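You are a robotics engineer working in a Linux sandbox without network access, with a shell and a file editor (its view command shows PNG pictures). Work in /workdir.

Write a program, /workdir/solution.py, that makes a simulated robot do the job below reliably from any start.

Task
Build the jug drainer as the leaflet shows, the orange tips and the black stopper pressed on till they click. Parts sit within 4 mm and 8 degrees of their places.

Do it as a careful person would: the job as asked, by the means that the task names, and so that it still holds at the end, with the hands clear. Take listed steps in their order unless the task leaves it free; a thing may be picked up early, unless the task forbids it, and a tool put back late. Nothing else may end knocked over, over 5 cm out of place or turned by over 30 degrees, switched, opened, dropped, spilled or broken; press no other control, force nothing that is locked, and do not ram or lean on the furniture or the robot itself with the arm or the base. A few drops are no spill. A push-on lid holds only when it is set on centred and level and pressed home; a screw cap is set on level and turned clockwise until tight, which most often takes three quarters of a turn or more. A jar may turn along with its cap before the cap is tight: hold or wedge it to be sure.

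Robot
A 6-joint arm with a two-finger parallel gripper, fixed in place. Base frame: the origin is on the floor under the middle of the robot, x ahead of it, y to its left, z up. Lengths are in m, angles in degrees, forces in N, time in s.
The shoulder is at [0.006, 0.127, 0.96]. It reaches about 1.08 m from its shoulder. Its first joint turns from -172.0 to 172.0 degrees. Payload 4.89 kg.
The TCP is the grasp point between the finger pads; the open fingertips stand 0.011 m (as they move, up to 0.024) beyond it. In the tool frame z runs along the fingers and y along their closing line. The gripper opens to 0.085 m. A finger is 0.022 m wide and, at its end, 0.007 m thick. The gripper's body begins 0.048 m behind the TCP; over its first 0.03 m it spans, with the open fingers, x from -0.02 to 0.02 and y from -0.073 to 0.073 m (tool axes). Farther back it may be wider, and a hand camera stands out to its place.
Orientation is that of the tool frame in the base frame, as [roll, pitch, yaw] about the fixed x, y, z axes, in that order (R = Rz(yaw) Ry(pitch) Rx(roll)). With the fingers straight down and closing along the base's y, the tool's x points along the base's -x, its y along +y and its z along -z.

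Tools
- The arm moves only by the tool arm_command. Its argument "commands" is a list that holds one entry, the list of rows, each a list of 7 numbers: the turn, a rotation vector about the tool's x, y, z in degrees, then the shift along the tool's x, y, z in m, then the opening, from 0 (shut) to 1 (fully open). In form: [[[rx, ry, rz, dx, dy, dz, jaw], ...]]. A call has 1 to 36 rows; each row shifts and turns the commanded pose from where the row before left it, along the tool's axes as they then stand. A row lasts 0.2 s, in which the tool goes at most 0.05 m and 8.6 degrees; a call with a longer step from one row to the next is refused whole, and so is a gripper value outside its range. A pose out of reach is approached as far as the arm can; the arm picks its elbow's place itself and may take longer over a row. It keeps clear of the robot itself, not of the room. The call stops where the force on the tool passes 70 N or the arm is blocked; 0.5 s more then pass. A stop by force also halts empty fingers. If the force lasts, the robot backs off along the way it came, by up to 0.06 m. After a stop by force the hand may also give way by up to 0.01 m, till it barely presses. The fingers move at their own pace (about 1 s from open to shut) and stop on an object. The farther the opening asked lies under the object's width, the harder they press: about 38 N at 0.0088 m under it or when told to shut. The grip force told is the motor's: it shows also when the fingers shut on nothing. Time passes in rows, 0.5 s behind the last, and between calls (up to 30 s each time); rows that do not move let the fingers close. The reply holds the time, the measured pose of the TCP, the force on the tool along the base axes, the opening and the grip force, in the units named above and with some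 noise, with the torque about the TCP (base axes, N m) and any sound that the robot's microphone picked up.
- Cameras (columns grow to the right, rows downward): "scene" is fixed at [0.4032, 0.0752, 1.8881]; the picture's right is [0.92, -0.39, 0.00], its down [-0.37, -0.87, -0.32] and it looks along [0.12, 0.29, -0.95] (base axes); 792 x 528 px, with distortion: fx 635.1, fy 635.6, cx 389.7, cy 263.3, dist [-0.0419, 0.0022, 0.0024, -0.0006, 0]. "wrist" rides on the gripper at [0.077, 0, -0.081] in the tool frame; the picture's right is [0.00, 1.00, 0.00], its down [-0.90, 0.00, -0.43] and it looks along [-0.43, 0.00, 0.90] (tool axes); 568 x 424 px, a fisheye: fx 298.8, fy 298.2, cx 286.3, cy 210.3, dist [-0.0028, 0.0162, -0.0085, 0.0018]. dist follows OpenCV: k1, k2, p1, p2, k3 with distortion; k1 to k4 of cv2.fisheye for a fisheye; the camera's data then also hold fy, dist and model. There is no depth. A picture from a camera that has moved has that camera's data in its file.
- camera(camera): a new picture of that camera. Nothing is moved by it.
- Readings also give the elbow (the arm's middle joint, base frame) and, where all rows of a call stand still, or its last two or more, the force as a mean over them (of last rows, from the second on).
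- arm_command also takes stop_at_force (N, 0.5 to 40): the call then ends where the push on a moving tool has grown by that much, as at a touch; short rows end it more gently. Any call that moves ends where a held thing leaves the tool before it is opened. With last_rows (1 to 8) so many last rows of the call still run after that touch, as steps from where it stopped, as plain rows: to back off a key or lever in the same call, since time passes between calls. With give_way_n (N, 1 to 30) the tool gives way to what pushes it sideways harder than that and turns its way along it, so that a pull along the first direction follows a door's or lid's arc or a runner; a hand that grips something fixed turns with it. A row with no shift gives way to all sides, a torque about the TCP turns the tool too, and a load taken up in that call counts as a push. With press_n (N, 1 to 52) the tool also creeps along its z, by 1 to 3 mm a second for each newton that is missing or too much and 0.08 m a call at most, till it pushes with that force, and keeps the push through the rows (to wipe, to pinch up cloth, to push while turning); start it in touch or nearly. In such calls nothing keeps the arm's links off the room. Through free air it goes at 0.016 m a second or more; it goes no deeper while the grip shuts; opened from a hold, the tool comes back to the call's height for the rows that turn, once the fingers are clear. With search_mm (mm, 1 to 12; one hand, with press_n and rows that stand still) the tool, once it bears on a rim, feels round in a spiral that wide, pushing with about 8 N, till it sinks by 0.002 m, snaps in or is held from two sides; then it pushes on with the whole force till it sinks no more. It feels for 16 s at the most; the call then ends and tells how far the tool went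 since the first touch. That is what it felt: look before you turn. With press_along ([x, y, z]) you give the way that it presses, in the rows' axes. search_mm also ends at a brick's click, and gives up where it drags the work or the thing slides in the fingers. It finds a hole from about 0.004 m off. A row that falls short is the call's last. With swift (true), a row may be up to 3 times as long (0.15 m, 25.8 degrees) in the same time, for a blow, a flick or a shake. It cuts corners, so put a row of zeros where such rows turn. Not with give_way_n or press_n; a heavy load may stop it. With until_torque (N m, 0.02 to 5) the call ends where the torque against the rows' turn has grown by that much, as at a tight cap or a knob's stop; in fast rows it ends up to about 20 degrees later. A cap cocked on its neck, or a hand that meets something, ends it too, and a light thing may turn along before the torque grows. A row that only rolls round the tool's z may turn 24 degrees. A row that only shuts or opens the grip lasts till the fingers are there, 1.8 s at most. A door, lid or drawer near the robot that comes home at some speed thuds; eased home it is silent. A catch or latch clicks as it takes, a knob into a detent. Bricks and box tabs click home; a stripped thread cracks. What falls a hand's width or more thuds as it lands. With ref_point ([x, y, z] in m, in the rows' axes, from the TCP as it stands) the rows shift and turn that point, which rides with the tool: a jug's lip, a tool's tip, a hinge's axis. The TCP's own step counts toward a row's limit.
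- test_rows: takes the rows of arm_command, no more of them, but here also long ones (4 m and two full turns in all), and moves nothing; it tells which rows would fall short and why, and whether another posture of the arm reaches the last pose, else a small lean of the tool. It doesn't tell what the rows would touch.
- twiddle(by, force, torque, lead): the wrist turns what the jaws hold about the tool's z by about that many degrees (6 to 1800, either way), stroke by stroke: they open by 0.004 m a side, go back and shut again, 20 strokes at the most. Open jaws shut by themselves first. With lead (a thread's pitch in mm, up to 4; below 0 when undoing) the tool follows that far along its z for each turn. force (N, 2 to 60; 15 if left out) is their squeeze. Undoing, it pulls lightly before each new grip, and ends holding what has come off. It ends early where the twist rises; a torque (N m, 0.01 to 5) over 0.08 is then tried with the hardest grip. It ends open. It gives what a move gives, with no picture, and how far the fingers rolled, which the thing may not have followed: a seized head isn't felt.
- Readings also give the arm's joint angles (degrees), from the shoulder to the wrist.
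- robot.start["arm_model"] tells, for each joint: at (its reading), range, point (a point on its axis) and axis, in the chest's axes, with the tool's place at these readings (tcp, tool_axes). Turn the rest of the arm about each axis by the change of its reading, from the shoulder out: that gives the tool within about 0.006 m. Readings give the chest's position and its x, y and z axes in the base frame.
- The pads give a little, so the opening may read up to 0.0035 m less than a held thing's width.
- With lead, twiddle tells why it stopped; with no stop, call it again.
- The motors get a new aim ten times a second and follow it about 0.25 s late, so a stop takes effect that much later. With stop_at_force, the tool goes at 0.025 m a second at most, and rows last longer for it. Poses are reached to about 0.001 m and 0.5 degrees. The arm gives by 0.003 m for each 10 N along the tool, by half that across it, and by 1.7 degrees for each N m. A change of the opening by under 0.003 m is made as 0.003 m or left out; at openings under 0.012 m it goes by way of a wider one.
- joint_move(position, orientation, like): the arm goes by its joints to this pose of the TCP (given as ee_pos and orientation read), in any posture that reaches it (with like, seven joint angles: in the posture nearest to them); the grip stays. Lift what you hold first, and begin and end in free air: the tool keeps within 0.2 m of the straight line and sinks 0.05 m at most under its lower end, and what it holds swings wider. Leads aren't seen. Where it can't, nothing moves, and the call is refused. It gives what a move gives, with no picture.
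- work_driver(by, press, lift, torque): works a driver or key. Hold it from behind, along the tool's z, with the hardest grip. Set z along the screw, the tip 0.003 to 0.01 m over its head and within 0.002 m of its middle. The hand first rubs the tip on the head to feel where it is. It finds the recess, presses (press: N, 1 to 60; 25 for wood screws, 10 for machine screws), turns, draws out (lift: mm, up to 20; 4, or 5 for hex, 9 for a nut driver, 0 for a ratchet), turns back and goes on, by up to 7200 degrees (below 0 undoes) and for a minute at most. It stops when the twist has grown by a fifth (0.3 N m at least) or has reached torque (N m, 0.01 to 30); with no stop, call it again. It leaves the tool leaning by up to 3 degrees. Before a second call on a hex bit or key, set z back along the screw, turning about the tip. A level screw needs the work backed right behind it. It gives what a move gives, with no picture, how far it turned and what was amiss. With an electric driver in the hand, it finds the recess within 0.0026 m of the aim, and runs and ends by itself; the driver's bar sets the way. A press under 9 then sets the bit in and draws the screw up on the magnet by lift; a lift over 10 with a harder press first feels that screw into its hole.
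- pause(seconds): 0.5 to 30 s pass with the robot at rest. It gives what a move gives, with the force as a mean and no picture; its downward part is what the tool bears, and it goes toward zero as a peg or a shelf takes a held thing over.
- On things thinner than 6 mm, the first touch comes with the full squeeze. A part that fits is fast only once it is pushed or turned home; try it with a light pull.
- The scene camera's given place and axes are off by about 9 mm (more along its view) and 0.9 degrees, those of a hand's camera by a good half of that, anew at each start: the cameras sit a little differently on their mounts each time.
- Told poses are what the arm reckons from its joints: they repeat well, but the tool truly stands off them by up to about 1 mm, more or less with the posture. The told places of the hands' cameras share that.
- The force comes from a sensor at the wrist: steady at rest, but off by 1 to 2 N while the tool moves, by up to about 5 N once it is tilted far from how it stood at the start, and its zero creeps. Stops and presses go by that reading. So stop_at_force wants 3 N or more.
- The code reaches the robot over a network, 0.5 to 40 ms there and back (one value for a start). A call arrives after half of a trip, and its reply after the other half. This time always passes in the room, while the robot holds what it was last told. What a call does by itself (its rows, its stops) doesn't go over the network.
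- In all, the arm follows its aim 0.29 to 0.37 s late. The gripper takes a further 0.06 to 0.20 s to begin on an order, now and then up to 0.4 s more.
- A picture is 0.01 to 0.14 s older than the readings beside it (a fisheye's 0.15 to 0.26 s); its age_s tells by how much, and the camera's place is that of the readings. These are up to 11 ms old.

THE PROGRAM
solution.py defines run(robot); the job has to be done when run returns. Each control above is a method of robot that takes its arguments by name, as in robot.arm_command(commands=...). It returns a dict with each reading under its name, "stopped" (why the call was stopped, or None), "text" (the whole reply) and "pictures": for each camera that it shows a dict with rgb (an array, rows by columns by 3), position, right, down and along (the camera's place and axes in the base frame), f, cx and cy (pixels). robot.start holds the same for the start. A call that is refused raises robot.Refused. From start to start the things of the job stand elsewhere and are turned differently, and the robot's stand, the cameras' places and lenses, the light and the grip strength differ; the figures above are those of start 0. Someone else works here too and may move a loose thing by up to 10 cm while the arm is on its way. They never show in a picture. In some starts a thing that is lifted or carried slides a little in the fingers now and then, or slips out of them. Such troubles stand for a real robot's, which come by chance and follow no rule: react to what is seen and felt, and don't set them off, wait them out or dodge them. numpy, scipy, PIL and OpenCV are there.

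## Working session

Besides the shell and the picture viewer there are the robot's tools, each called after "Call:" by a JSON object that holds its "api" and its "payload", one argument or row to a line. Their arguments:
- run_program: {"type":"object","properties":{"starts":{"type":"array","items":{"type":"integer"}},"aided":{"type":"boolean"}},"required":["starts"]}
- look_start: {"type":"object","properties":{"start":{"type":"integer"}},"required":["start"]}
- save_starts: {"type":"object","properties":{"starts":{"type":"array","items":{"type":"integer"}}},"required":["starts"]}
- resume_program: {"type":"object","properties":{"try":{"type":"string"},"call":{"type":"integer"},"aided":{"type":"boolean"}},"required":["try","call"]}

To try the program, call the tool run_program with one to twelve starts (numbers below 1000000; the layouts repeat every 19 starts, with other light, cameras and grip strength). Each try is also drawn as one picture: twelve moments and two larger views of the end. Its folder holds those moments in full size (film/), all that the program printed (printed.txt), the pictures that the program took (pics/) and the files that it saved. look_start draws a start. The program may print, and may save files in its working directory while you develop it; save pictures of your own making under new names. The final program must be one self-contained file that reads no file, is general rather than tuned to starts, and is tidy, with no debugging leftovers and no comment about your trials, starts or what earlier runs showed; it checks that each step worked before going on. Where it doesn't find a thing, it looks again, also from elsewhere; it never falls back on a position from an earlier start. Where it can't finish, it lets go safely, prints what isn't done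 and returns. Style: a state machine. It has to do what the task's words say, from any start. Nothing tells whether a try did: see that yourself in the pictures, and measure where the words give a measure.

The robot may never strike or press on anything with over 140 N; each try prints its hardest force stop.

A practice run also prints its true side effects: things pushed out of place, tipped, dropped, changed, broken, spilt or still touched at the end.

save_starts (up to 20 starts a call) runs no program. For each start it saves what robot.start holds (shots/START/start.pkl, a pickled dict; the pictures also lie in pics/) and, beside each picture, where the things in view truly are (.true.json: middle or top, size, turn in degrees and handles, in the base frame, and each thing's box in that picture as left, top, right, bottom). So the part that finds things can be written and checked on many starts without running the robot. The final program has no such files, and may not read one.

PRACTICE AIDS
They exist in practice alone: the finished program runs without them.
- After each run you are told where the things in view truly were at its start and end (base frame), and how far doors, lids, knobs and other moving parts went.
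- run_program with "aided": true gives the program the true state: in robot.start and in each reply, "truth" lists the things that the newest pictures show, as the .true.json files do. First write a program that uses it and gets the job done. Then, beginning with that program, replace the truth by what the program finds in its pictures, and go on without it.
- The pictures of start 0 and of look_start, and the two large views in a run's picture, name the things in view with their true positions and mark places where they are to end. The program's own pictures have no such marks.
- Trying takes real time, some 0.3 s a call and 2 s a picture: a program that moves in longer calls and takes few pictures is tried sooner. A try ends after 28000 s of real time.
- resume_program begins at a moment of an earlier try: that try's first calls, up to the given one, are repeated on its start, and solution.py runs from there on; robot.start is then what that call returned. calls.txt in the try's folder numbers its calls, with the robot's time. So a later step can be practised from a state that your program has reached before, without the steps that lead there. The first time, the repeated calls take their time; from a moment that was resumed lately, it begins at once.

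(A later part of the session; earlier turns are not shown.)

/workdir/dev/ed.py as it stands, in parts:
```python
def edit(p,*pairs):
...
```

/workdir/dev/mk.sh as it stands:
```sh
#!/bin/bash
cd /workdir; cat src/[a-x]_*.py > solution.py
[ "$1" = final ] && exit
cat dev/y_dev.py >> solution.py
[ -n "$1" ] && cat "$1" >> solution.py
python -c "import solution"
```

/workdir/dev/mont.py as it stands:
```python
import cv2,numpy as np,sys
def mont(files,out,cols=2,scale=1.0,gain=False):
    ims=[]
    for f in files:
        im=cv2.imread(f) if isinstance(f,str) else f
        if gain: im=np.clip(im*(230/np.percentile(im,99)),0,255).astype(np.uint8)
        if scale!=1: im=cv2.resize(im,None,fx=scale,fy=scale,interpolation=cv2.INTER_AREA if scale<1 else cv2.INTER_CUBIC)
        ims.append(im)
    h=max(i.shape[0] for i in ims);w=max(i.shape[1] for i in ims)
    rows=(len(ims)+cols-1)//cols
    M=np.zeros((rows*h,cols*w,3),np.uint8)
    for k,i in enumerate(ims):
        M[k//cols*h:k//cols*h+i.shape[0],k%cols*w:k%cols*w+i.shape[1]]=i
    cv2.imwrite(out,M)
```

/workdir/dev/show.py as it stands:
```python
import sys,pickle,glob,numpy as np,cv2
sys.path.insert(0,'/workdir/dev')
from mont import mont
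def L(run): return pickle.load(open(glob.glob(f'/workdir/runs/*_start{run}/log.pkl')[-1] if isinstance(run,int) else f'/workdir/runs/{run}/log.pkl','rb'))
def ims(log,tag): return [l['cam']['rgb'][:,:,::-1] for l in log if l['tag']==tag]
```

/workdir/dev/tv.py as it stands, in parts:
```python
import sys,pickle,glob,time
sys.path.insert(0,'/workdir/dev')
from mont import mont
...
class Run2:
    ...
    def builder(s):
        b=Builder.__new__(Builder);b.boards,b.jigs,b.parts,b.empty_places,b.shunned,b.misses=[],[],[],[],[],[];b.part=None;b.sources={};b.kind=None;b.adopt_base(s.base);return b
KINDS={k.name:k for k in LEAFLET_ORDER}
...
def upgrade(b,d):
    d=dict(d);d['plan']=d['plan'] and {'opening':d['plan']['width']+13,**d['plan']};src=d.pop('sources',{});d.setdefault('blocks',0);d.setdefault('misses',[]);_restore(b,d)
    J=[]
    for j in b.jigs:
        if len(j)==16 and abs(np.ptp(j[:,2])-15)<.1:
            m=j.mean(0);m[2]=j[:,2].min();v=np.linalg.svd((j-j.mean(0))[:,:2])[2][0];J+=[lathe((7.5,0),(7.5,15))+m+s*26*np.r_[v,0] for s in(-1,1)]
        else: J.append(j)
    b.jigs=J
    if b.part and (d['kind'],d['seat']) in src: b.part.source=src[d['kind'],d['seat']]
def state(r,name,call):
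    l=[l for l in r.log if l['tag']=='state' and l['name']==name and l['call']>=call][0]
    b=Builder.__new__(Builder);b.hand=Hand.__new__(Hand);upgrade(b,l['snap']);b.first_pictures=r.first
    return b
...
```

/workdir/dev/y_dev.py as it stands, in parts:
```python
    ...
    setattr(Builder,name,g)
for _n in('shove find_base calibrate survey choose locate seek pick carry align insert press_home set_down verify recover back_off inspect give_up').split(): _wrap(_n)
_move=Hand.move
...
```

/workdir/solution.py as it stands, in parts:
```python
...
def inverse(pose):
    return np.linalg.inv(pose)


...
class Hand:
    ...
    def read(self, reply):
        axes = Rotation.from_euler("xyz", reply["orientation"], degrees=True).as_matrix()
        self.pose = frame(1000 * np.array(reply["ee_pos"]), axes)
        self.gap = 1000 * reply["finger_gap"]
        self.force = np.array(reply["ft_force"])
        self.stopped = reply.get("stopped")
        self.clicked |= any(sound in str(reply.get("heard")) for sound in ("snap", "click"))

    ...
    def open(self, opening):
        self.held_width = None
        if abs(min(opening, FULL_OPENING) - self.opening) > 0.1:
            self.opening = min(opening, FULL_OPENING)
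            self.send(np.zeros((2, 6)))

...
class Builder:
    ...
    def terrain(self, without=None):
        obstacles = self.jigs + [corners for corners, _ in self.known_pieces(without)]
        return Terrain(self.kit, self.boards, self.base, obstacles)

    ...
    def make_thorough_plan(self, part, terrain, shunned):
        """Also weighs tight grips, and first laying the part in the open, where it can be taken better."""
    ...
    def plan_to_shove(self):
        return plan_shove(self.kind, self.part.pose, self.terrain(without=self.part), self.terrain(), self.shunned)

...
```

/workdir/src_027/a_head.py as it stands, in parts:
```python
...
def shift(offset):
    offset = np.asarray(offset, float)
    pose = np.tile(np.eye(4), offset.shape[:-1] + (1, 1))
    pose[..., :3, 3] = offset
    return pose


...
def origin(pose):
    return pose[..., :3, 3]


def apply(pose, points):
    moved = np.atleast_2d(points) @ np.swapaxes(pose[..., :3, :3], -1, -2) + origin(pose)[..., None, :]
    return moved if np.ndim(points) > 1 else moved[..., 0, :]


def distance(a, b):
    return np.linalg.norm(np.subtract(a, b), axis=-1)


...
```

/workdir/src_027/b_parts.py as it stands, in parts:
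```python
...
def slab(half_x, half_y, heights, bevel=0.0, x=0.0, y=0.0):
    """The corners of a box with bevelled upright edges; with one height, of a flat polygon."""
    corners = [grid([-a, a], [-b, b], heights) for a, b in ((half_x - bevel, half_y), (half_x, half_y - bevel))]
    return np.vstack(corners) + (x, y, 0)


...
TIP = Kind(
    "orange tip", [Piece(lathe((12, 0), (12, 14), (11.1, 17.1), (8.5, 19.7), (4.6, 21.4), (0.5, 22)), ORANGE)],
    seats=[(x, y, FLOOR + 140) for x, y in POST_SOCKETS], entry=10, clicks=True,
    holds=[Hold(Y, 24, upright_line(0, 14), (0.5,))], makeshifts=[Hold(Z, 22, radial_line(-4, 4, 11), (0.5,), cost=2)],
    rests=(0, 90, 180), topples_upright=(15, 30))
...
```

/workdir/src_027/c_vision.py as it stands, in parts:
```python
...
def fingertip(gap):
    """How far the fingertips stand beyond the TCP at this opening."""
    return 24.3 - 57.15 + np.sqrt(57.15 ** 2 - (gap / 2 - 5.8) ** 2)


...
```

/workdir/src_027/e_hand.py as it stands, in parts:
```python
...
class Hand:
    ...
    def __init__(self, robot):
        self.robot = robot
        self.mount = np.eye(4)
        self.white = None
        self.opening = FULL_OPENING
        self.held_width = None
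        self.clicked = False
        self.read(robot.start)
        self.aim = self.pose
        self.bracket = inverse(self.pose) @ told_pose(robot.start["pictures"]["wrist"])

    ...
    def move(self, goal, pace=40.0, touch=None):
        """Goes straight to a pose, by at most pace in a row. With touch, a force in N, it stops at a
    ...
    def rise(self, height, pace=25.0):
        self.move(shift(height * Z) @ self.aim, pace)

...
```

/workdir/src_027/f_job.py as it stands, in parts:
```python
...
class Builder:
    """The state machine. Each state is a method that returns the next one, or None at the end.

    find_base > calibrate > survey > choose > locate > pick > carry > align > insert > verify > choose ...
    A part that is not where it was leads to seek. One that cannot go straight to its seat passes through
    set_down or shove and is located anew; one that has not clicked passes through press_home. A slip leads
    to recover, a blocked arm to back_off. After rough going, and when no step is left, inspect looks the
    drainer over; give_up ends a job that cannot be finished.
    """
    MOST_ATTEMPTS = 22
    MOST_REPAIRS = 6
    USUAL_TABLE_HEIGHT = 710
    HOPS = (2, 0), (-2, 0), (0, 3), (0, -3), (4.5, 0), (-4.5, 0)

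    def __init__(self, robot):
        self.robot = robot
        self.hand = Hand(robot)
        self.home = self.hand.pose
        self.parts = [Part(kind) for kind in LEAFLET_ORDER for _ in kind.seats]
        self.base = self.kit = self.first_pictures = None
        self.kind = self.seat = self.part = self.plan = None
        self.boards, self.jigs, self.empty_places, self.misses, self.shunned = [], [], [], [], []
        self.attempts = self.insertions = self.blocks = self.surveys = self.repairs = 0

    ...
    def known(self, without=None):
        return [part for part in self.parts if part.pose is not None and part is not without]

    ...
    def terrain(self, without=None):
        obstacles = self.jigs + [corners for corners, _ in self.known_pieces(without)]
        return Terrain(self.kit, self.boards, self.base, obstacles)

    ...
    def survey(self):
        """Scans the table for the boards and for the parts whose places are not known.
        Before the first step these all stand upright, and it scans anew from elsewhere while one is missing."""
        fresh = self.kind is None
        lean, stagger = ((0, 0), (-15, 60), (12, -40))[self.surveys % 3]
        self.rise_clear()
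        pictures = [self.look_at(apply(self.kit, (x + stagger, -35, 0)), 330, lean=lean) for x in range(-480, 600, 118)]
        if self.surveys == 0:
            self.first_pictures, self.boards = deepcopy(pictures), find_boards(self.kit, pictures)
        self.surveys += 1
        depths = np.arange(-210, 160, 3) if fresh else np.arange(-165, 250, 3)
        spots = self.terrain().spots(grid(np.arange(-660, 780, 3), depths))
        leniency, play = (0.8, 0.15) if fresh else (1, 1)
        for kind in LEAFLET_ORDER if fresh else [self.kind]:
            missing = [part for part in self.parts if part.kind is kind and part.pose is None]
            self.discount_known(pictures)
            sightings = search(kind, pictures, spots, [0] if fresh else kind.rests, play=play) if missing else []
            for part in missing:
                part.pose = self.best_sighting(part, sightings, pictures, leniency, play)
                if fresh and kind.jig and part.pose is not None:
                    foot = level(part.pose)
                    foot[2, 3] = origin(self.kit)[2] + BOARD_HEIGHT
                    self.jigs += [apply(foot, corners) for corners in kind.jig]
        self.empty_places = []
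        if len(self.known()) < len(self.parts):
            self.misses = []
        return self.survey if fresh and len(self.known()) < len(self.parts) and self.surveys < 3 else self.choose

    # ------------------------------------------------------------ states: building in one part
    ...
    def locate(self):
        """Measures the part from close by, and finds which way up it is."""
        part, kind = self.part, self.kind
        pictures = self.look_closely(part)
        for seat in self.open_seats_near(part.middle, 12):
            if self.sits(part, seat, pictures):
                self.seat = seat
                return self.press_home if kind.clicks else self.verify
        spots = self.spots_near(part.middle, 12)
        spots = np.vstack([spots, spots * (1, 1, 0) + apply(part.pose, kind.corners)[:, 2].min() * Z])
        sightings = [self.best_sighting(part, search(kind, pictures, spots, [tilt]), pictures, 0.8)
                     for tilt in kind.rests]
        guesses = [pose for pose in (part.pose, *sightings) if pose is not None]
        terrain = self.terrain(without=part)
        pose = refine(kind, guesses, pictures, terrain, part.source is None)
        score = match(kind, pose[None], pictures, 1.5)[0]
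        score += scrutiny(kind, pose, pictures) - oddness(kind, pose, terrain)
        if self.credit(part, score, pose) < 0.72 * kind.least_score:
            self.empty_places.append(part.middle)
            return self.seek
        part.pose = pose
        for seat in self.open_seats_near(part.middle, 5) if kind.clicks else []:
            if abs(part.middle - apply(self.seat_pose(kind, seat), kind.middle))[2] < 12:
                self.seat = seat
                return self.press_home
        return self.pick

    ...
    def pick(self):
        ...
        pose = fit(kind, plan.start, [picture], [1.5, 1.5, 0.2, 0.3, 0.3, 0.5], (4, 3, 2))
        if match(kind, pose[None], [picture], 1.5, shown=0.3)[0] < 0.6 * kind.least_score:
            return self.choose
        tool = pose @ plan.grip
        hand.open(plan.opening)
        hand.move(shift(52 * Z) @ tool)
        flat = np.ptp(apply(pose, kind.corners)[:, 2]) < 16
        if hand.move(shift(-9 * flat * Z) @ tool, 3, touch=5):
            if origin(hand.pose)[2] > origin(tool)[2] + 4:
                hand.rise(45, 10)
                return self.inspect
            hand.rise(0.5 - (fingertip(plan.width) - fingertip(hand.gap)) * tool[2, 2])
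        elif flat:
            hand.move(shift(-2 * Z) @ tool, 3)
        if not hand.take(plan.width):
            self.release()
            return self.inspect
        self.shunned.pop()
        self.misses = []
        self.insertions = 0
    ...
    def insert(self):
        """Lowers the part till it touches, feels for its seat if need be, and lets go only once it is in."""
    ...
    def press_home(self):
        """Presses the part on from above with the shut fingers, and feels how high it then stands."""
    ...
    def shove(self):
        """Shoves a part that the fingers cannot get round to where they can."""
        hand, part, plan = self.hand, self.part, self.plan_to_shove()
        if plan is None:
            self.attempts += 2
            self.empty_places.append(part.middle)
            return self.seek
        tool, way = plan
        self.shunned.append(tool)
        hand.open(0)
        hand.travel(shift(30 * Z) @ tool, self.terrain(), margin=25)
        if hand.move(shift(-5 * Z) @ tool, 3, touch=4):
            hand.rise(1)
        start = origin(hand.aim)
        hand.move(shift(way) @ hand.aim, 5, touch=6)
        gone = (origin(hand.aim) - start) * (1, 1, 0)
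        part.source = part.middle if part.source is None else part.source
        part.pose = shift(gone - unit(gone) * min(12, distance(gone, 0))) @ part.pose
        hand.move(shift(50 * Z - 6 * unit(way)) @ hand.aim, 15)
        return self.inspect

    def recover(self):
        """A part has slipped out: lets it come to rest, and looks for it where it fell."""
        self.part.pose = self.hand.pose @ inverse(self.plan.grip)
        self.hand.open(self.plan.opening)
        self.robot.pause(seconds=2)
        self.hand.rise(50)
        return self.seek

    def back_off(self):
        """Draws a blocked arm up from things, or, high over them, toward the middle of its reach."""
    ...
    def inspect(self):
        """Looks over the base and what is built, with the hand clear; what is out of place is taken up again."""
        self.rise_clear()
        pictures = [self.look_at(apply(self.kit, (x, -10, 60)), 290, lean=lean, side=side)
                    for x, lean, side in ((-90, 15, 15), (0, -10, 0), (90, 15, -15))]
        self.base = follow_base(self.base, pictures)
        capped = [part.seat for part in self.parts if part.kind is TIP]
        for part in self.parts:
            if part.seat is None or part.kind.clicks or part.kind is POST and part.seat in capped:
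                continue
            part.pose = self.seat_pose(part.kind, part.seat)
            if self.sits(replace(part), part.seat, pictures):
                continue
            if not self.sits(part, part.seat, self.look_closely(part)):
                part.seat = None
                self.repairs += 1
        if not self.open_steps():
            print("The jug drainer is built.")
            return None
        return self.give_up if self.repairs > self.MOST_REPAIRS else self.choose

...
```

```bash
cd /workdir; cat > /tmp/e1.py <<'E'
import sys; sys.path.insert(0,'/workdir/dev')
from ed import edit
edit('src/e_hand.py',
("""            self.held_width = None
            raise Slipped""","""            self.held_width, self.aim = None, self.pose
            raise Slipped"""))
edit('src/f_job.py',
("""        self.boards, self.jigs, self.empty_places, self.misses, self.shunned = [], [], [], [], []
        self.attempts = self.insertions""","""        self.boards, self.jigs, self.bumps = [], [], []
        self.empty_places, self.misses, self.shunned = [], [], []
        self.attempts = self.insertions"""),
("obstacles = self.jigs + [corners","obstacles = self.jigs + self.bumps + [corners"),
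("""        part, kind = self.part, self.kind
        if part.pose is None:
            place, heading""","""        part, kind, self.bumps = self.part, self.kind, []
        if part.pose is None:
            place, heading"""),
("""            if origin(hand.pose)[2] > origin(tool)[2] + 4:
                hand.rise(45, 10)
                return self.inspect
""","""            if origin(hand.pose)[2] > origin(tool)[2] + 4:
                return self.draw_back
"""),
("""        self.misses = []
        self.insertions = 0
""","""        self.misses, self.bumps, self.insertions = [], [], 0
"""),
("""        if hand.move(shift(-5 * Z) @ tool, 3, touch=4):
            hand.rise(1)
""","""        if hand.move(shift(-5 * Z) @ tool, 3, touch=4):
            if origin(hand.pose)[2] > origin(tool)[2] + 10:
                return self.draw_back
            hand.rise(1)
"""),
("""    def recover(self):
""","""    def draw_back(self):
        \"\"\"The fingers have come down on something unforeseen: notes it as an obstacle, and draws them up.\"\"\"
        hand = self.hand
        ends = [slab(11, 3.5, [fingertip(hand.gap)], y=side * (hand.gap / 2 + 3.5)) for side in (-1, 1)]
        self.bumps += [apply(hand.pose, end) for end in ends]
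        hand.rise(45, 10)
        return self.inspect

    def recover(self):
"""),
("""        capped = [part.seat for part in self.parts if part.kind is TIP]
        for part in self.parts:
""","""        tips = [part.middle for part in self.known() if part.kind is TIP]
        capped = [seat for seat, top in enumerate(apply(self.base, np.array(TIP.seats)))
                  if any(distance(top, tip) < 30 for tip in tips)]
        for part in self.parts:
"""),
("""    set_down or shove and is located anew; one that has not clicked passes through press_home. A slip leads
    to recover, a blocked arm to back_off. After rough going, and when no step is left, inspect looks the
    drainer over; give_up ends a job that cannot be finished.
""","""    set_down or shove and is located anew; one that has not clicked passes through press_home. A slip leads
    to recover, an early touch to draw_back, a blocked arm to back_off. After rough going, and when no step
    is left, inspect looks the drainer over; give_up ends a job that cannot be finished.
"""))
E
python3 /tmp/e1.py; sed -i "s/for _n in('shove find_base/for _n in('draw_back shove find_base/" dev/y_dev.py; sed -i "s/d.setdefault('misses',\[\]);/d.setdefault('misses',[]);d.setdefault('bumps',[]);/; s/b.boards,b.jigs,b.parts,b.empty_places,b.shunned,b.misses=\[\],\[\],\[\],\[\],\[\],\[\];/b.boards,b.jigs,b.parts,b.empty_places,b.shunned,b.misses,b.bumps=[],[],[],[],[],[],[];/" dev/tv.py; cat dev/s.py; cat src/a_head.py; cat src/c_vision.py
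```

```text
# one line for each step that had trouble
import sys,re
for name in sys.argv[1:]:
    t=open(f'/workdir/runs/{name}/o.txt').read();steps={};cur=None
    for l in t.split('\n'):
        m=re.match(r'([A-Z_]+) call (\d+) t=(\d+) (.*)',l)
        if m:
            if m[1] in('CHOOSE',): continue
            cur=steps.setdefault(m[4],dict(a=m[2],s='',drop=''));cur['b']=m[2]
            cur['s']+=dict(LOCATE='l',PICK='p',CARRY='c',ALIGN='a',INSERT='i',VERIFY='v',SEEK='s',SURVEY='S',RECOVER='R',BACK_OFF='B',GIVE_UP='!',SET_DOWN='d',PRESS_HOME='h',FIND_BASE='F',CALIBRATE='',INSPECT='I',SHOVE='N').get(m[1],m[1])
        elif 'Traceback' in l: cur['s']+=' CRASH '
    print(name,'; '.join('%s %s: %s'%(k,v['a'],v['s'].replace('pcaiv','=').replace('pcR','~')) for k,v in steps.items() if v['s'] not in('lpcaiv','FS')))
"""Builds the jug drainer, step by step as its leaflet shows.

Lengths are in mm and angles in degrees. A pose is a 4 x 4 matrix, in the robot's base frame
unless it is said otherwise; most functions also take whole stacks of poses.
"""
from copy import deepcopy
from dataclasses import dataclass, replace
from functools import cached_property
from itertools import product

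import cv2
import numpy as np
from scipy.spatial.transform import Rotation

X, Y, Z = np.eye(3)


# ---------------------------------------------------------------- poses

def unit(v):
    return v / (np.linalg.norm(v, axis=-1, keepdims=True) + 1e-12)


def shift(offset):
    offset = np.asarray(offset, float)
    pose = np.tile(np.eye(4), offset.shape[:-1] + (1, 1))
    pose[..., :3, 3] = offset
    return pose


def turn(axis, angle=1.0):
    """The turn about an axis through the origin; without an angle, by a rotation vector."""
    vector = np.asarray(axis, float) * np.asarray(angle, float)[..., None]
    pose = shift(np.zeros(vector.shape))
    matrices = Rotation.from_rotvec(vector.reshape(-1, 3), degrees=True).as_matrix()
    pose[..., :3, :3] = matrices.reshape(vector.shape + (3,))
    return pose


def frame(origin, axes):
    """The pose with this origin whose axes are the columns of a nearly orthogonal matrix."""
    pose = shift(origin)
    pose[:3, :3] = Rotation.from_matrix(axes).as_matrix()
    return pose


def nudge(steps):
    """Poses from six numbers each: a shift and a rotation vector."""
    return shift(steps[..., :3]) @ turn(steps[..., 3:])


def inverse(pose):
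    return np.linalg.inv(pose)


def origin(pose):
    return pose[..., :3, 3]


def apply(pose, points):
    moved = np.atleast_2d(points) @ np.swapaxes(pose[..., :3, :3], -1, -2) + origin(pose)[..., None, :]
    return moved if np.ndim(points) > 1 else moved[..., 0, :]


def distance(a, b):
    return np.linalg.norm(np.subtract(a, b), axis=-1)


def angle_between(a, b):
    return np.degrees(np.arccos(np.clip(np.sum(unit(a) * unit(b), -1), -1, 1)))


def rotation_vector(start, end):
    """The turn from one pose to another, about the axes of the first."""
    return Rotation.from_matrix(start[:3, :3].T @ end[:3, :3]).as_rotvec(degrees=True)


def bearing(v):
    return np.degrees(np.arctan2(v[..., 1], v[..., 0]))


def wrap(angle):
    return (angle + 180) % 360 - 180


def grid(*axes):
    """All combinations of the given values, one in each row."""
    return np.stack(np.meshgrid(*axes, indexing="ij"), -1).reshape(-1, len(axes)).astype(float)


def best(pairs):
    """Of (score, thing) pairs, the one with the highest score."""
    return max(pairs, key=lambda pair: pair[0], default=(-np.inf, None))


def ramp(value, zero, one):
    return np.clip((value - zero) / (one - zero), 0, 1)


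# ---------------------------------------------------------------- pictures

def fingertip(gap):
    """How far the fingertips stand beyond the TCP at this opening."""
    return 24.3 - 57.15 + np.sqrt(57.15 ** 2 - (gap / 2 - 5.8) ** 2)


def told_pose(shot):
    return frame(1000 * np.array(shot["position"]), np.c_[shot["right"], shot["down"], shot["along"]])


class Picture:
    """A picture redrawn as a pinhole camera would see it, with the hand's own fingers masked out."""
    FISHEYE = np.array([[300.0, 0, 420], [0, 300, 265], [0, 0, 1]])

    def __init__(self, shot, mount, white=None, tool=None, gap=None):
        lens = np.array([[shot["f"], 0, shot["cx"]], [0, shot["fy"], shot["cy"]], [0, 0, 1]])
        raw = np.asarray(shot["rgb"], np.float32)
        dist = np.array(shot["dist"], float)
        if shot["model"] == "fisheye":
            self.lens = self.FISHEYE
            maps = cv2.fisheye.initUndistortRectifyMap(lens, dist, np.eye(3), self.lens, (840, 480), cv2.CV_32FC1)
        else:
            self.lens = lens
            maps = cv2.initUndistortRectifyMap(lens, dist, None, lens, raw.shape[1::-1], cv2.CV_32FC1)
        self.told = told_pose(shot)
        self.camera = self.told @ mount
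        self.valid = cv2.remap(np.ones(raw.shape[:2], np.uint8), *maps, cv2.INTER_NEAREST)
        self.valid = cv2.erode(self.valid, np.ones((9, 9)), borderValue=0)
        if tool is not None:
            self.mask_hand(tool, gap)
        rgb = cv2.remap(cv2.GaussianBlur(raw, (0, 0), 0.6), *maps, cv2.INTER_LINEAR)
        pixels = rgb[self.valid > 0][::7]
        self.white = np.percentile(pixels[pixels.max(1) < 245], 93, axis=0) if white is None else white
        brightest = np.percentile((pixels / self.white).max(1), 93)
        self.rgb = (rgb / (self.white * brightest)).astype(np.float32)

    def mask_hand(self, tool, gap):
        half, tip = gap / 2, fingertip(gap)
        pad = grid([-12.5, 12.5], [half - 1, half + 10], [tip + 1.5, tip - 45])
        link = np.vstack([grid([-16, 16], [half + 3, half + 22], [tip - 30]), grid([-21, 21], [4, 75], [-50])])
        for corners in (pad, pad * (1, -1, 1), link, link * (1, -1, 1), grid([-21, 21], [-75, 75], [-45, -60])):
            cv2.fillConvexPoly(self.valid, self.hull(apply(tool, corners)), 0)

    def discount(self, corners, material):
        """Keeps the pixels that a known piece accounts for from counting toward anything else."""
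        covered = cv2.fillConvexPoly(np.zeros_like(self.valid), self.hull(corners), 1)
        index = np.flatnonzero(cv2.dilate(covered, np.ones((5, 5))))
        self.materials[:, index] = self.materials[:, index] * (1 - self.suits(material, index))

    def hull(self, corners):
        return cv2.convexHull(np.clip(self.project(corners), -3000, 3000).astype(np.int32))

    def pixels(self, local):
        (fx, _, cx), (_, fy, cy), _ = self.lens.tolist()
        depth = np.maximum(local[..., 2], 1)
        return np.stack([fx * local[..., 0] / depth + cx, fy * local[..., 1] / depth + cy], -1)

    def project(self, points):
        return self.pixels(apply(inverse(self.camera), points))

    def index(self, pixels):
        """Where these pixels lie in the flattened picture; its border is never valid."""
        height, width = self.valid.shape
        return (np.clip(pixels[..., 1] + 0.5, 0, height - 1).astype(np.int32) * width
                + np.clip(pixels[..., 0] + 0.5, 0, width - 1).astype(np.int32))

    @cached_property
    def logs(self):
        return np.log(self.rgb + np.float32(0.08))

    def dots(self):
        """For each pixel: how dark the darkest small round dot near it is."""
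        light = self.logs.mean(2)
        layers = []
        for radius in (3, 5, 7):
            circle = cv2.circle(np.zeros((2 * radius + 1,) * 2, np.uint8), (radius, radius), radius, 1)
            depth = cv2.erode(light, circle) - cv2.GaussianBlur(light, (0, 0), radius / 5)
            layers.append(cv2.dilate(depth, cv2.getStructuringElement(cv2.MORPH_ELLIPSE, (4 * radius + 1,) * 2)))
        return np.max(layers, 0)

    @cached_property
    def materials(self):
        """For each material and pixel: how well the colour suits it, from 0 to 255."""
        red, green, blue = cv2.split(cv2.GaussianBlur(self.logs, (0, 0), 0.7))
        redness, yellowness, light = red - green, green - blue, self.rgb.max(2)
        grey = ramp(abs(redness - 0.02), 0.2, 0.12) * ramp(abs(yellowness - 0.04), 0.3, 0.2)
        tan = ramp(redness, 0.42, 0.34) * ramp(yellowness, 0.17, 0.27)
        maps = {
            BOARD: tan * ramp(redness, 0.03, 0.1),
            WOOD: tan * ramp(redness, -0.14, -0.05),
            ORANGE: ramp(redness, 0.3, 0.42),
            WHITE: grey * ramp(light, 0.25, 0.4),
            BLACK: grey * ramp(light, 0.5, 0.35),
            GREEN: ramp(redness, -0.08, -0.16),
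            RIM: ramp(redness, -0.02, -0.1),
            SHINY: np.ones_like(light),
            STEEL: grey,
            HOLED: ramp(abs(redness), 0.22, 0.14) * ramp(self.dots() * (1 + 2 * ramp(light, 0.9, 1.1)), 0.04, 0.16)}
        return np.array([(255 * maps[material]).astype(np.uint8).ravel() for material in range(len(maps))])

    def suits(self, material, index):
        return self.materials[material, index] / np.float32(255)


# ---------------------------------------------------------------- finding and fitting

def match(kind, poses, pictures, reach, every=1, shown=0.6):
    """For each pose, from 0 to 1: has the outline the part's colour inside and another one outside?
    It scores less where a smaller share of the outline than shown is in sight."""
    if len(poses) > 4000:
        return np.concatenate([match(kind, chunk, pictures, reach, every, shown)
                               for chunk in np.array_split(poses, len(poses) // 4000 + 1)])
    total, seen = np.zeros((2, len(poses)))
    for picture in pictures:
        local = (inverse(picture.camera) @ poses).astype(np.float32)
        axes = np.swapaxes(local[:, :3, :3], 1, 2)
        eye = -np.einsum("nij,nj->ni", axes, origin(local)) - kind.middle
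        cell = np.minimum(angle_between(eye, Z) // 15, 11) * 24 + (bearing(eye) + 180) // 15 % 24
        outline = kind.templates[cell.astype(int), ::every]
        points = outline[..., :3] @ axes + origin(local)[:, None]
        normals = outline[..., 3:6] @ axes * np.float32(reach)
        inner, outer = (picture.index(picture.pixels(points + side * normals)) for side in (-1, 1))
        valid = picture.valid.take(inner) & picture.valid.take(outer)
        logs = picture.logs.reshape(-1, 3)
        contrast = np.abs(logs.take(inner, 0) - logs.take(outer, 0)) @ np.ones(3, np.float32)
        suits = picture.suits(outline[..., 6].astype(np.int32), inner)
        total += (valid * suits * contrast ** 2 / (contrast ** 2 + 0.09)).mean(1)
        seen += valid.mean(1)
    return total / np.maximum(seen, shown * min(len(pictures), 2))


def climb(kind, poses, pictures, spread, reaches, pivots=None, tries=80):
    """Improves each pose by ever smaller random steps about its pivot; gives the poses and their scores."""
    random = np.random.default_rng(0)
    spread = np.array(spread, float)
    scores = np.zeros(len(poses))
    for reach in reaches:
        steps = random.normal(size=(len(poses), tries, 6)) * spread * random.uniform(0.2, 1, (len(poses), tries, 1))
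        steps[:, 0] = 0
        about = (shift(apply(poses, kind.middle)) if pivots is None else pivots)[:, None]
        trials = about @ nudge(steps) @ inverse(about) @ poses[:, None]
        scores = match(kind, trials.reshape(-1, 4, 4), pictures, reach).reshape(len(poses), tries)
        poses, scores = trials[np.arange(len(poses)), scores.argmax(1)], scores.max(1)
        spread *= 0.85
    return poses, scores


def attitudes(kind, tilt, step, roll=0):
    """The ways a part can lie at this tilt with its middle over the origin, a step apart at its rim."""
    tilted = turn(Y, tilt) @ turn(Z, roll) @ shift(-kind.middle)
    corners = apply(tilted, kind.corners)
    span = 360 / kind.spins if tilt % 180 == 0 else 360
    count = 1 if span < 90 else int(np.radians(span) * distance(corners[:, :2], 0).max() / (1.6 * step)) + 1
    return shift(-Z * corners[:, 2].min()) @ turn(Z, np.arange(count) * span / count) @ tilted


def peaks(kind, poses, scores, apart, most):
    """The numbers of the best poses that lie apart from one another."""
    ends = apply(poses, kind.middle + np.array([[0, 0, -0.5], [0, 0, 0.5]]) * kind.middle[2])
    order, chosen = np.argsort(-scores), []
    while len(order) and len(chosen) < most:
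        chosen.append(order[0])
        order = order[distance(ends[order], ends[order[0]]).max(1) > apart]
    return chosen


def squarest(pictures, points):
    """The three pictures that look most squarely at the points."""
    return sorted(pictures, key=lambda picture: -unit(apply(inverse(picture.camera), points))[..., 2].mean())[:3]


def freedoms(kind, step, play):
    """Shifts and turns that each move a part by about a step; with less play it keeps its height and tilt."""
    return step * np.array([1, 1, 1.5 * play, play, play, 1]) * np.repeat([1, np.degrees(1.2 / kind.radius)], 3)


def search(kind, pictures, spots, tilts, step=3.0, play=1.0, roll=0):
    """Looks for parts that rest on any of the spots. Gives (score, pose) pairs."""
    turned = np.concatenate([attitudes(kind, tilt, step, roll) for tilt in tilts])
    views = np.array([unit(apply(inverse(picture.camera), spots + Z * kind.middle[2]))[:, 2] for picture in pictures])
    found = []
    for number, picture in enumerate(pictures):
        mine = spots[views.argmax(0) == number]
        if len(mine) == 0:
            continue
        near = squarest(pictures, mine + Z * kind.middle[2])
        placed = shift(mine[::2] if len(mine) * len(turned) > 300000 else mine)
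        scores = np.array([match(kind, placed @ attitude, [picture], step, every=3).astype(np.float32)
                           for attitude in turned])
        top = np.argpartition(scores, -min(6000, scores.size), axis=None)[-6000:]
        poses = placed[top % len(placed)] @ turned[top // len(placed)]
        poses = poses[peaks(kind, poses, match(kind, poses, near, step), 3 * step, 16)]
        reaches = step * np.array([1, 1, 1, 0.8, 0.8, 0.7, 0.7, 0.7])
        poses, scores = climb(kind, poses, near, freedoms(kind, step, play), reaches)
        found += zip(scores, poses)
    return found


def measure_edges(kind, pose, picture, reach):
    """Looks across the outline for the true edges. Gives the outline's points and the planes through
    the camera that hold those edges, both in the camera's frame, and a weight for each."""
    local = inverse(picture.camera) @ pose
    points, normals, materials = kind.outline(origin(inverse(local)), int(np.clip(4 * kind.radius, 100, 600)))
    points, across = apply(local, points), unit((normals @ local[:3, :3].T)[:, :2])
    pixels = picture.pixels(points)
    offsets = np.arange(-reach - 2, reach + 2.1, 0.5)
    lines = pixels[:, None] + offsets[:, None] * across[:, None]
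    profile = sum(cv2.remap(picture.rgb, (lines + step * across[:, None, ::-1] * (-1, 1)).astype(np.float32),
                            None, cv2.INTER_LINEAR) for step in (-1, 0, 1))
    drop = (profile[:, :-2] - profile[:, 2:]) / (profile.mean((1, 2), keepdims=True) + 0.2)
    material = materials[:, None]
    strength = np.select([material == RIM, material == BLACK], [drop.mean(2), -drop.mean(2)],
                         np.sqrt((drop ** 2).mean(2)))
    suits = picture.suits(material, picture.index(lines[:, :-4] - across[:, None]))
    before, peak, after = strength[:, :-2], strength[:, 1:-1], strength[:, 2:]
    merit = np.where((peak > before) & (peak >= after), peak, 0) * (0.3 + 0.7 * suits)
    merit *= np.exp(-0.5 * (offsets[2:-2] / reach) ** 2)
    edge = np.arange(len(points)), merit.argmax(1)
    bend = np.minimum(before[edge] - 2 * peak[edge] + after[edge], -1e-9)
    offset = offsets[2:-2][edge[1]] + np.clip(0.25 * (before[edge] - after[edge]) / bend, -0.5, 0.5)
    edges = pixels + offset[:, None] * across
    planes = np.c_[across, -(across * edges).sum(1)] @ picture.lens / np.maximum(points[:, 2:], 1)
    usable = picture.valid.take(picture.index(pixels)) & picture.valid.take(picture.index(edges))
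    return points, planes, usable * (merit[edge] > 0.015) * np.minimum(merit[edge] / 0.06, 1)


def fit(kind, pose, pictures, doubt, reaches=(4, 3, 2, 2), pivot=None, calibrate=False):
    """Fits a pose to the edges in the pictures. doubt is how far it may be off: three shifts and three
    turns about the pivot's axes. With calibrate, the camera's mount in the pictures is fitted too."""
    pivot = shift(apply(pose, kind.middle)) if pivot is None else pivot
    stiffness = 1 / np.r_[doubt, [5, 5, 5, 1, 1, 1] if calibrate else [1e-4] * 6] ** 2
    change = np.zeros(12)
    for reach in reaches:
        slopes, misses, weights = [], [], []
        for picture in pictures:
            points, planes, weight = measure_edges(kind, pose, picture, reach)
            about = inverse(picture.camera) @ pivot
            pull, arm = planes @ about[:3, :3], apply(inverse(about), points)
            slopes.append(np.c_[pull, np.radians(np.cross(arm, pull)), -planes, -np.radians(np.cross(points, planes))])
            misses.append((points * planes).sum(1))
            weights.append(weight)
        slopes, misses, weights = np.vstack(slopes), np.concatenate(misses), np.concatenate(weights)
        step = np.zeros(12)
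        for _ in range(8):
            weighted = slopes.T * weights / (1 + ((misses + slopes @ step) / max(0.4, reach / 5)) ** 2)
            step = -np.linalg.solve(weighted @ slopes + np.diag(stiffness), weighted @ misses + stiffness * change)
        change += step
        pose = pivot @ nudge(step[:6]) @ inverse(pivot) @ pose
        if calibrate:
            for picture in pictures:
                picture.camera = picture.camera @ nudge(step[6:])
    return pose


def level(pose):
    """The same pose with its z straight up."""
    return shift(origin(pose)) @ turn(Z, bearing(pose[:3, 0]))


def agreement(kind, pose, pictures):
    """The share of the outline that lies on an edge in the pictures, to within about half a pixel."""
    shares = []
    for picture in pictures:
        points, planes, weight = measure_edges(kind, pose, picture, 2)
        seen = picture.valid.take(picture.index(picture.pixels(points))) > 0
        shares.append((weight / (1 + ((points * planes).sum(1) / 0.7) ** 2))[seen])
    shares = np.concatenate(shares)
    return shares.sum() / max(len(shares), 30)


def likeness(kind, pose, pictures):
    return agreement(kind, pose, pictures) + match(kind, pose[None], pictures, 1.2)[0]


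def hole_evidence(kind, pose, pictures):
    """Above zero if the part's ring of holes shows in its upper face, below if it is missing there."""
    count, radius, height = kind.holes
    circles = apply(pose @ shift(grid(range(-3, 4), range(-3, 4), [0])), ring(radius, height, count=6 * count))
    evidence = []
    for picture in pictures:
        light = picture.logs.reshape(-1, 3).take(picture.index(picture.project(circles)), 0).mean(-1)
        power = abs(np.fft.rfft(light, norm="forward")) ** 2
        share = (power[:, count] / (power[:, 6:].sum(1) + 1e-4)).max()
        evidence.append(ramp(unit(origin(inverse(pose) @ picture.camera))[2], 0.25, 0.7) * (share - 0.25))
    return np.mean(evidence)


def scrutiny(kind, pose, pictures):
    """What a close look at its edges and holes adds to the score of a fitted pose, or takes from it."""
    edges = np.mean([agreement(shape, pose, pictures) for shape in {kind, kind.hallmark}])
    return edges - 0.45 + (hole_evidence(kind, pose, pictures) if kind.holes else 0)


def telltale_evidence(sign, pose, pictures):
    """Above zero if the telltale shows where this pose puts it, below if it is missing there."""
    evidence = 0
    for picture in pictures:
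        squareness = unit(origin(inverse(pose) @ picture.camera)) @ sign.facing
        light, dark = (picture.index(picture.project(apply(pose, spots))) for spots in (sign.light, sign.dark))
        if picture.valid.take(light).all():
            logs = picture.logs.mean(2)
            evidence += ramp(squareness, 0.25, 0.7) * (logs.take(light).mean() - logs.take(dark).mean() - sign.margin)
    return evidence


def is_upside_down(kind, pose, pictures):
    """Does a part in its seat look more like one that is in the wrong way up?"""
    if kind.telltales:
        return distance(follow_telltales(replace(kind, telltales=kind.telltales[:1]), pose, pictures)[:3, 2], Z) > 1
    right, wrong = (likeness(shape.crown, fit(shape.crown, pose, pictures, np.ones(6)), pictures)
                    for shape in (kind, kind.inverted))
    return wrong > right + 0.05


def follow_telltales(kind, pose, pictures):
    for sign in kind.telltales:
        pose = max(pose, pose @ sign.twin, key=lambda pose: telltale_evidence(sign, pose, pictures))
    return pose


def lay_to_rest(kind, pose, terrain):
    """The nearest pose in which the part rests flat on the ground."""
    tilt = min(kind.rests, key=lambda rest: abs(rest - angle_between(pose[:3, 2], Z)))
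    heading = bearing(pose[:3, 2]) if tilt % 180 else bearing(pose[:3, 1]) - 90
    middle = apply(pose, kind.middle)
    spot = middle - terrain.above(terrain.ground, middle) * Z
    return shift(spot) @ turn(Z, heading) @ attitudes(kind, tilt, np.inf)[0]


def overhang(kind, pose, terrain):
    """How far the part's middle lies outside all the points at which it is borne."""
    points = apply(pose, kind.surface)
    heights = terrain.above(terrain.padded, points)
    borne = cv2.convexHull(points[heights <= max(8, heights.min()), :2].astype(np.float32))
    return -cv2.pointPolygonTest(borne, apply(pose, kind.middle)[:2].tolist(), True)


def oddness(kind, pose, terrain, untouched=False):
    """How unlikely a pose is: sunk into the ground, about to topple, back among the other things
    on the table or, for an untouched part, leaning."""
    sunk = terrain.depth(apply(pose, kind.corners))
    back = apply(inverse(terrain.kit) @ pose, kind.middle)[1] - (60 if untouched and kind.jig else 0)
    return (0.3 * ramp(sunk, 4, 14) + 0.3 * ramp(overhang(kind, pose, terrain), 3, 12)
            + (0.2 if untouched else 0.12) * ramp(back, 100, 125) + 0.25 * untouched * ramp(pose[2, 2], 0.97, 0.85))


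def scatter(kind, guesses, pictures, count=1200):
    """The best few of many poses that lie round about the guesses, after a short climb from each."""
    poses = guesses[np.arange(count) % len(guesses)]
    about = shift(apply(poses, kind.middle))
    steps = np.random.default_rng(1).normal(size=(count, 6)) * (4, 4, 10, 30, 30, 10)
    poses = about @ nudge(steps) @ inverse(about) @ poses
    for step, reaches, tries, kept in ((3, [3, 3, 2.5, 2.5], 50, 50), (2, [2.5, 2, 2, 2, 1.5, 1.5, 1.2], 120, 8)):
        poses, scores = climb(kind, poses, pictures, freedoms(kind, step, 1), reaches, tries=tries)
        poses = poses[np.argsort(-scores)[:kept]]
    return poses


def refine(kind, guesses, pictures, terrain, untouched):
    """Fits each guess at a part's pose, also upside down and at rest, to close pictures, and gives the
    likeliest. A part at rest is likelier than a leaning one, and an untouched one most likely upright."""
    sway = np.degrees(2 / kind.radius)
    lean = sway if kind.jig else 0.01
    guesses = np.array(guesses if kind.reversible else [*guesses, *(guess @ kind.flip for guess in guesses)])
    if not untouched:
        guesses = np.concatenate([guesses, scatter(kind, guesses, pictures)])
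    climbed, _ = climb(kind, guesses, pictures, [1.5, 1.5, 2.5, sway, sway, sway], [2, 2, 1.5, 1.5, 1.2, 1], tries=200)
    rated = []
    for guess in climbed:
        free = fit(kind, guess, pictures, freedoms(kind, 1.7, 1))
        if kind.reversible and free[2, 2] < 0:
            free = free @ kind.flip
        resting, _ = climb(kind, lay_to_rest(kind, free, terrain)[None], pictures, [2, 2, 0, 0, 0, sway], [2, 1.5, 1.2])
        resting = fit(kind, resting[0], pictures, [2, 2, 0.05, lean, lean, sway], (3, 2, 2))
        clash = 0 if untouched else (terrain.above(terrain.heights, apply(resting, kind.surface)) < -3).mean()
        for pose, bonus in ((free, 0), (resting, 0.12 * ramp(clash, 0.08, 0.02))):
            sunk = terrain.depth(apply(pose, kind.corners))
            bonus += 0.12 * (untouched and pose[2, 2] > 0.9) - 0.05 * max(sunk - 2, 0)
            rated.append((likeness(kind, pose, pictures) + bonus, pose))
    return follow_telltales(kind, best(rated)[1], pictures)


def fit_base_and_mount(guess, pictures, reaches):
    """Fits the camera's mount together with the base, whichever way round that stands.
    Gives how well they agree with the pictures, and the two poses."""
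    for picture in pictures:
        picture.camera = picture.told
    tray = fit(TRAY, guess, pictures, [9, 9, 5, 0.01, 0.01, 3], reaches, calibrate=True)
    ways, scores = climb(BASE, tray @ turn(Z, [0, 180]), pictures, [2, 2, 3, 0, 0, 0.3], [2, 2, 2, 1.5, 1.5])
    base = fit(BASE, ways[scores.argmax()], pictures, [5, 5, 5, 0.01, 0.01, 1], (8, 6, 4, 3, 2, 2, 2), calibrate=True)
    return agreement(BASE, base, pictures), (base, inverse(pictures[0].told) @ pictures[0].camera)


def settle_base(base, pictures):
    return level(fit(BASE, base, pictures, [1, 1, 0.01, 0.01, 0.01, 0.1]))


def follow_base(base, pictures):
    """Where the base stands now, if it may have been pushed."""
    guesses = []
    for kind, step, count in ((BASE, 2, 10), (TRAY, 6, 25)):
        shifts = step * np.arange(-count, count + 1)
        poses = base @ nudge(grid(shifts, shifts, [0], [0], [0], np.arange(-6, 7) * step / 2))
        guesses += [poses[number] for number in peaks(BASE, poses, match(kind, poses, pictures, step), 3 * step, 3)]
    guesses, _ = climb(BASE, np.array(guesses), pictures, [3, 3, 0, 0, 0, 1], [2.5, 2.5, 2, 2, 1.5, 1.5], tries=200)
    settled = [settle_base(pose, pictures) for pose in (base, *guesses)]
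    return max(settled, key=lambda pose: likeness(BASE, pose, pictures))


def find_boards(kit, pictures):
    """The top corners of the wooden boards that the parts are laid out on."""
    xs, ys = np.arange(-750, 750, 3), np.arange(-220, 190, 3)
    points = apply(kit, grid(xs, ys, [BOARD_HEIGHT]))
    wood, seen = np.zeros((2, len(points)))
    for picture in pictures:
        index = picture.index(picture.project(points))
        weight = picture.valid.take(index) * ramp(unit(apply(inverse(picture.camera), points))[:, 2], 0.7, 0.9)
        wood += weight * picture.suits(BOARD, index)
        seen += weight
    mask = (wood > 0.5 * seen + 0.05).astype(np.uint8).reshape(len(xs), len(ys))
    mask = cv2.morphologyEx(mask, cv2.MORPH_OPEN, np.ones((3, 3)))
    boards = []
    for contour in cv2.findContours(mask, cv2.RETR_EXTERNAL, cv2.CHAIN_APPROX_SIMPLE)[0]:
        filled = cv2.morphologyEx(cv2.fillPoly(np.zeros_like(mask), [contour], 1), cv2.MORPH_OPEN, np.ones((7, 7)))
        if filled.sum() > 1500:
            cells = cv2.boxPoints(cv2.minAreaRect(np.argwhere(filled).astype(np.float32)))
            boards.append(apply(kit, np.c_[3 * cells + (xs[0], ys[0]), np.full(4, BOARD_HEIGHT)]))
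    return boards
```

```bash
cd /workdir; export OMP_NUM_THREADS=1 OPENBLAS_NUM_THREADS=1; dev/mk.sh; python3 -c "import ast;ast.parse(open('solution.py').read())"; tail -5 solution.py; python3 - <<'E'
exec(open('/workdir/dev/tv.py').read())
r=Run2('027_start91')
b=state(r,'inspect',859)
tips = [part.middle for part in b.known() if part.kind is TIP]
print([seat for seat, top in enumerate(apply(b.base, np.array(TIP.seats))) if any(distance(top, tip) < 30 for tip in tips)])
hand=b.hand
ends = [slab(11, 3.5, [fingertip(hand.gap)], y=side * (hand.gap / 2 + 3.5)) for side in (-1, 1)]
b.bumps += [apply(shift(-45*Z)@hand.pose, end) for end in ends]
print([apply(inverse(b.kit),x).mean(0) for x in b.bumps])
t=time.time();p=b.make_thorough_plan(b.part,b.terrain(without=b.part),b.shunned);print(p and (p.cost,origin(p.grip)),time.time()-t)
s=b.plan_to_shove();print(s and (apply(inverse(b.kit),origin(s[0])),s[1]@b.kit[:3,:3]))
E
cp -r src src_028
```

```text
    r=_Proxy(robot);b=_B[0]=Builder(r)
    try: b.run()
    except Exception: say(_tb.format_exc());print(_tb.format_exc()[-600:])
    finally:
        _pk.dump(_LOG,open('log.pkl','wb'));open('o.txt','w').write('\n'.join(_OUT))
[0, 1, 2]
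[array([386.8 ,  48.9 ,  25.31]), array([322.68,  37.7 ,  25.96])]
(np.float64(14.744646463134108), array([23.12,  0.  , 47.85])) 1.835843801498413
(array([294.46,  97.4 ,  27.96]), array([148.,   0.,   0.]))
```

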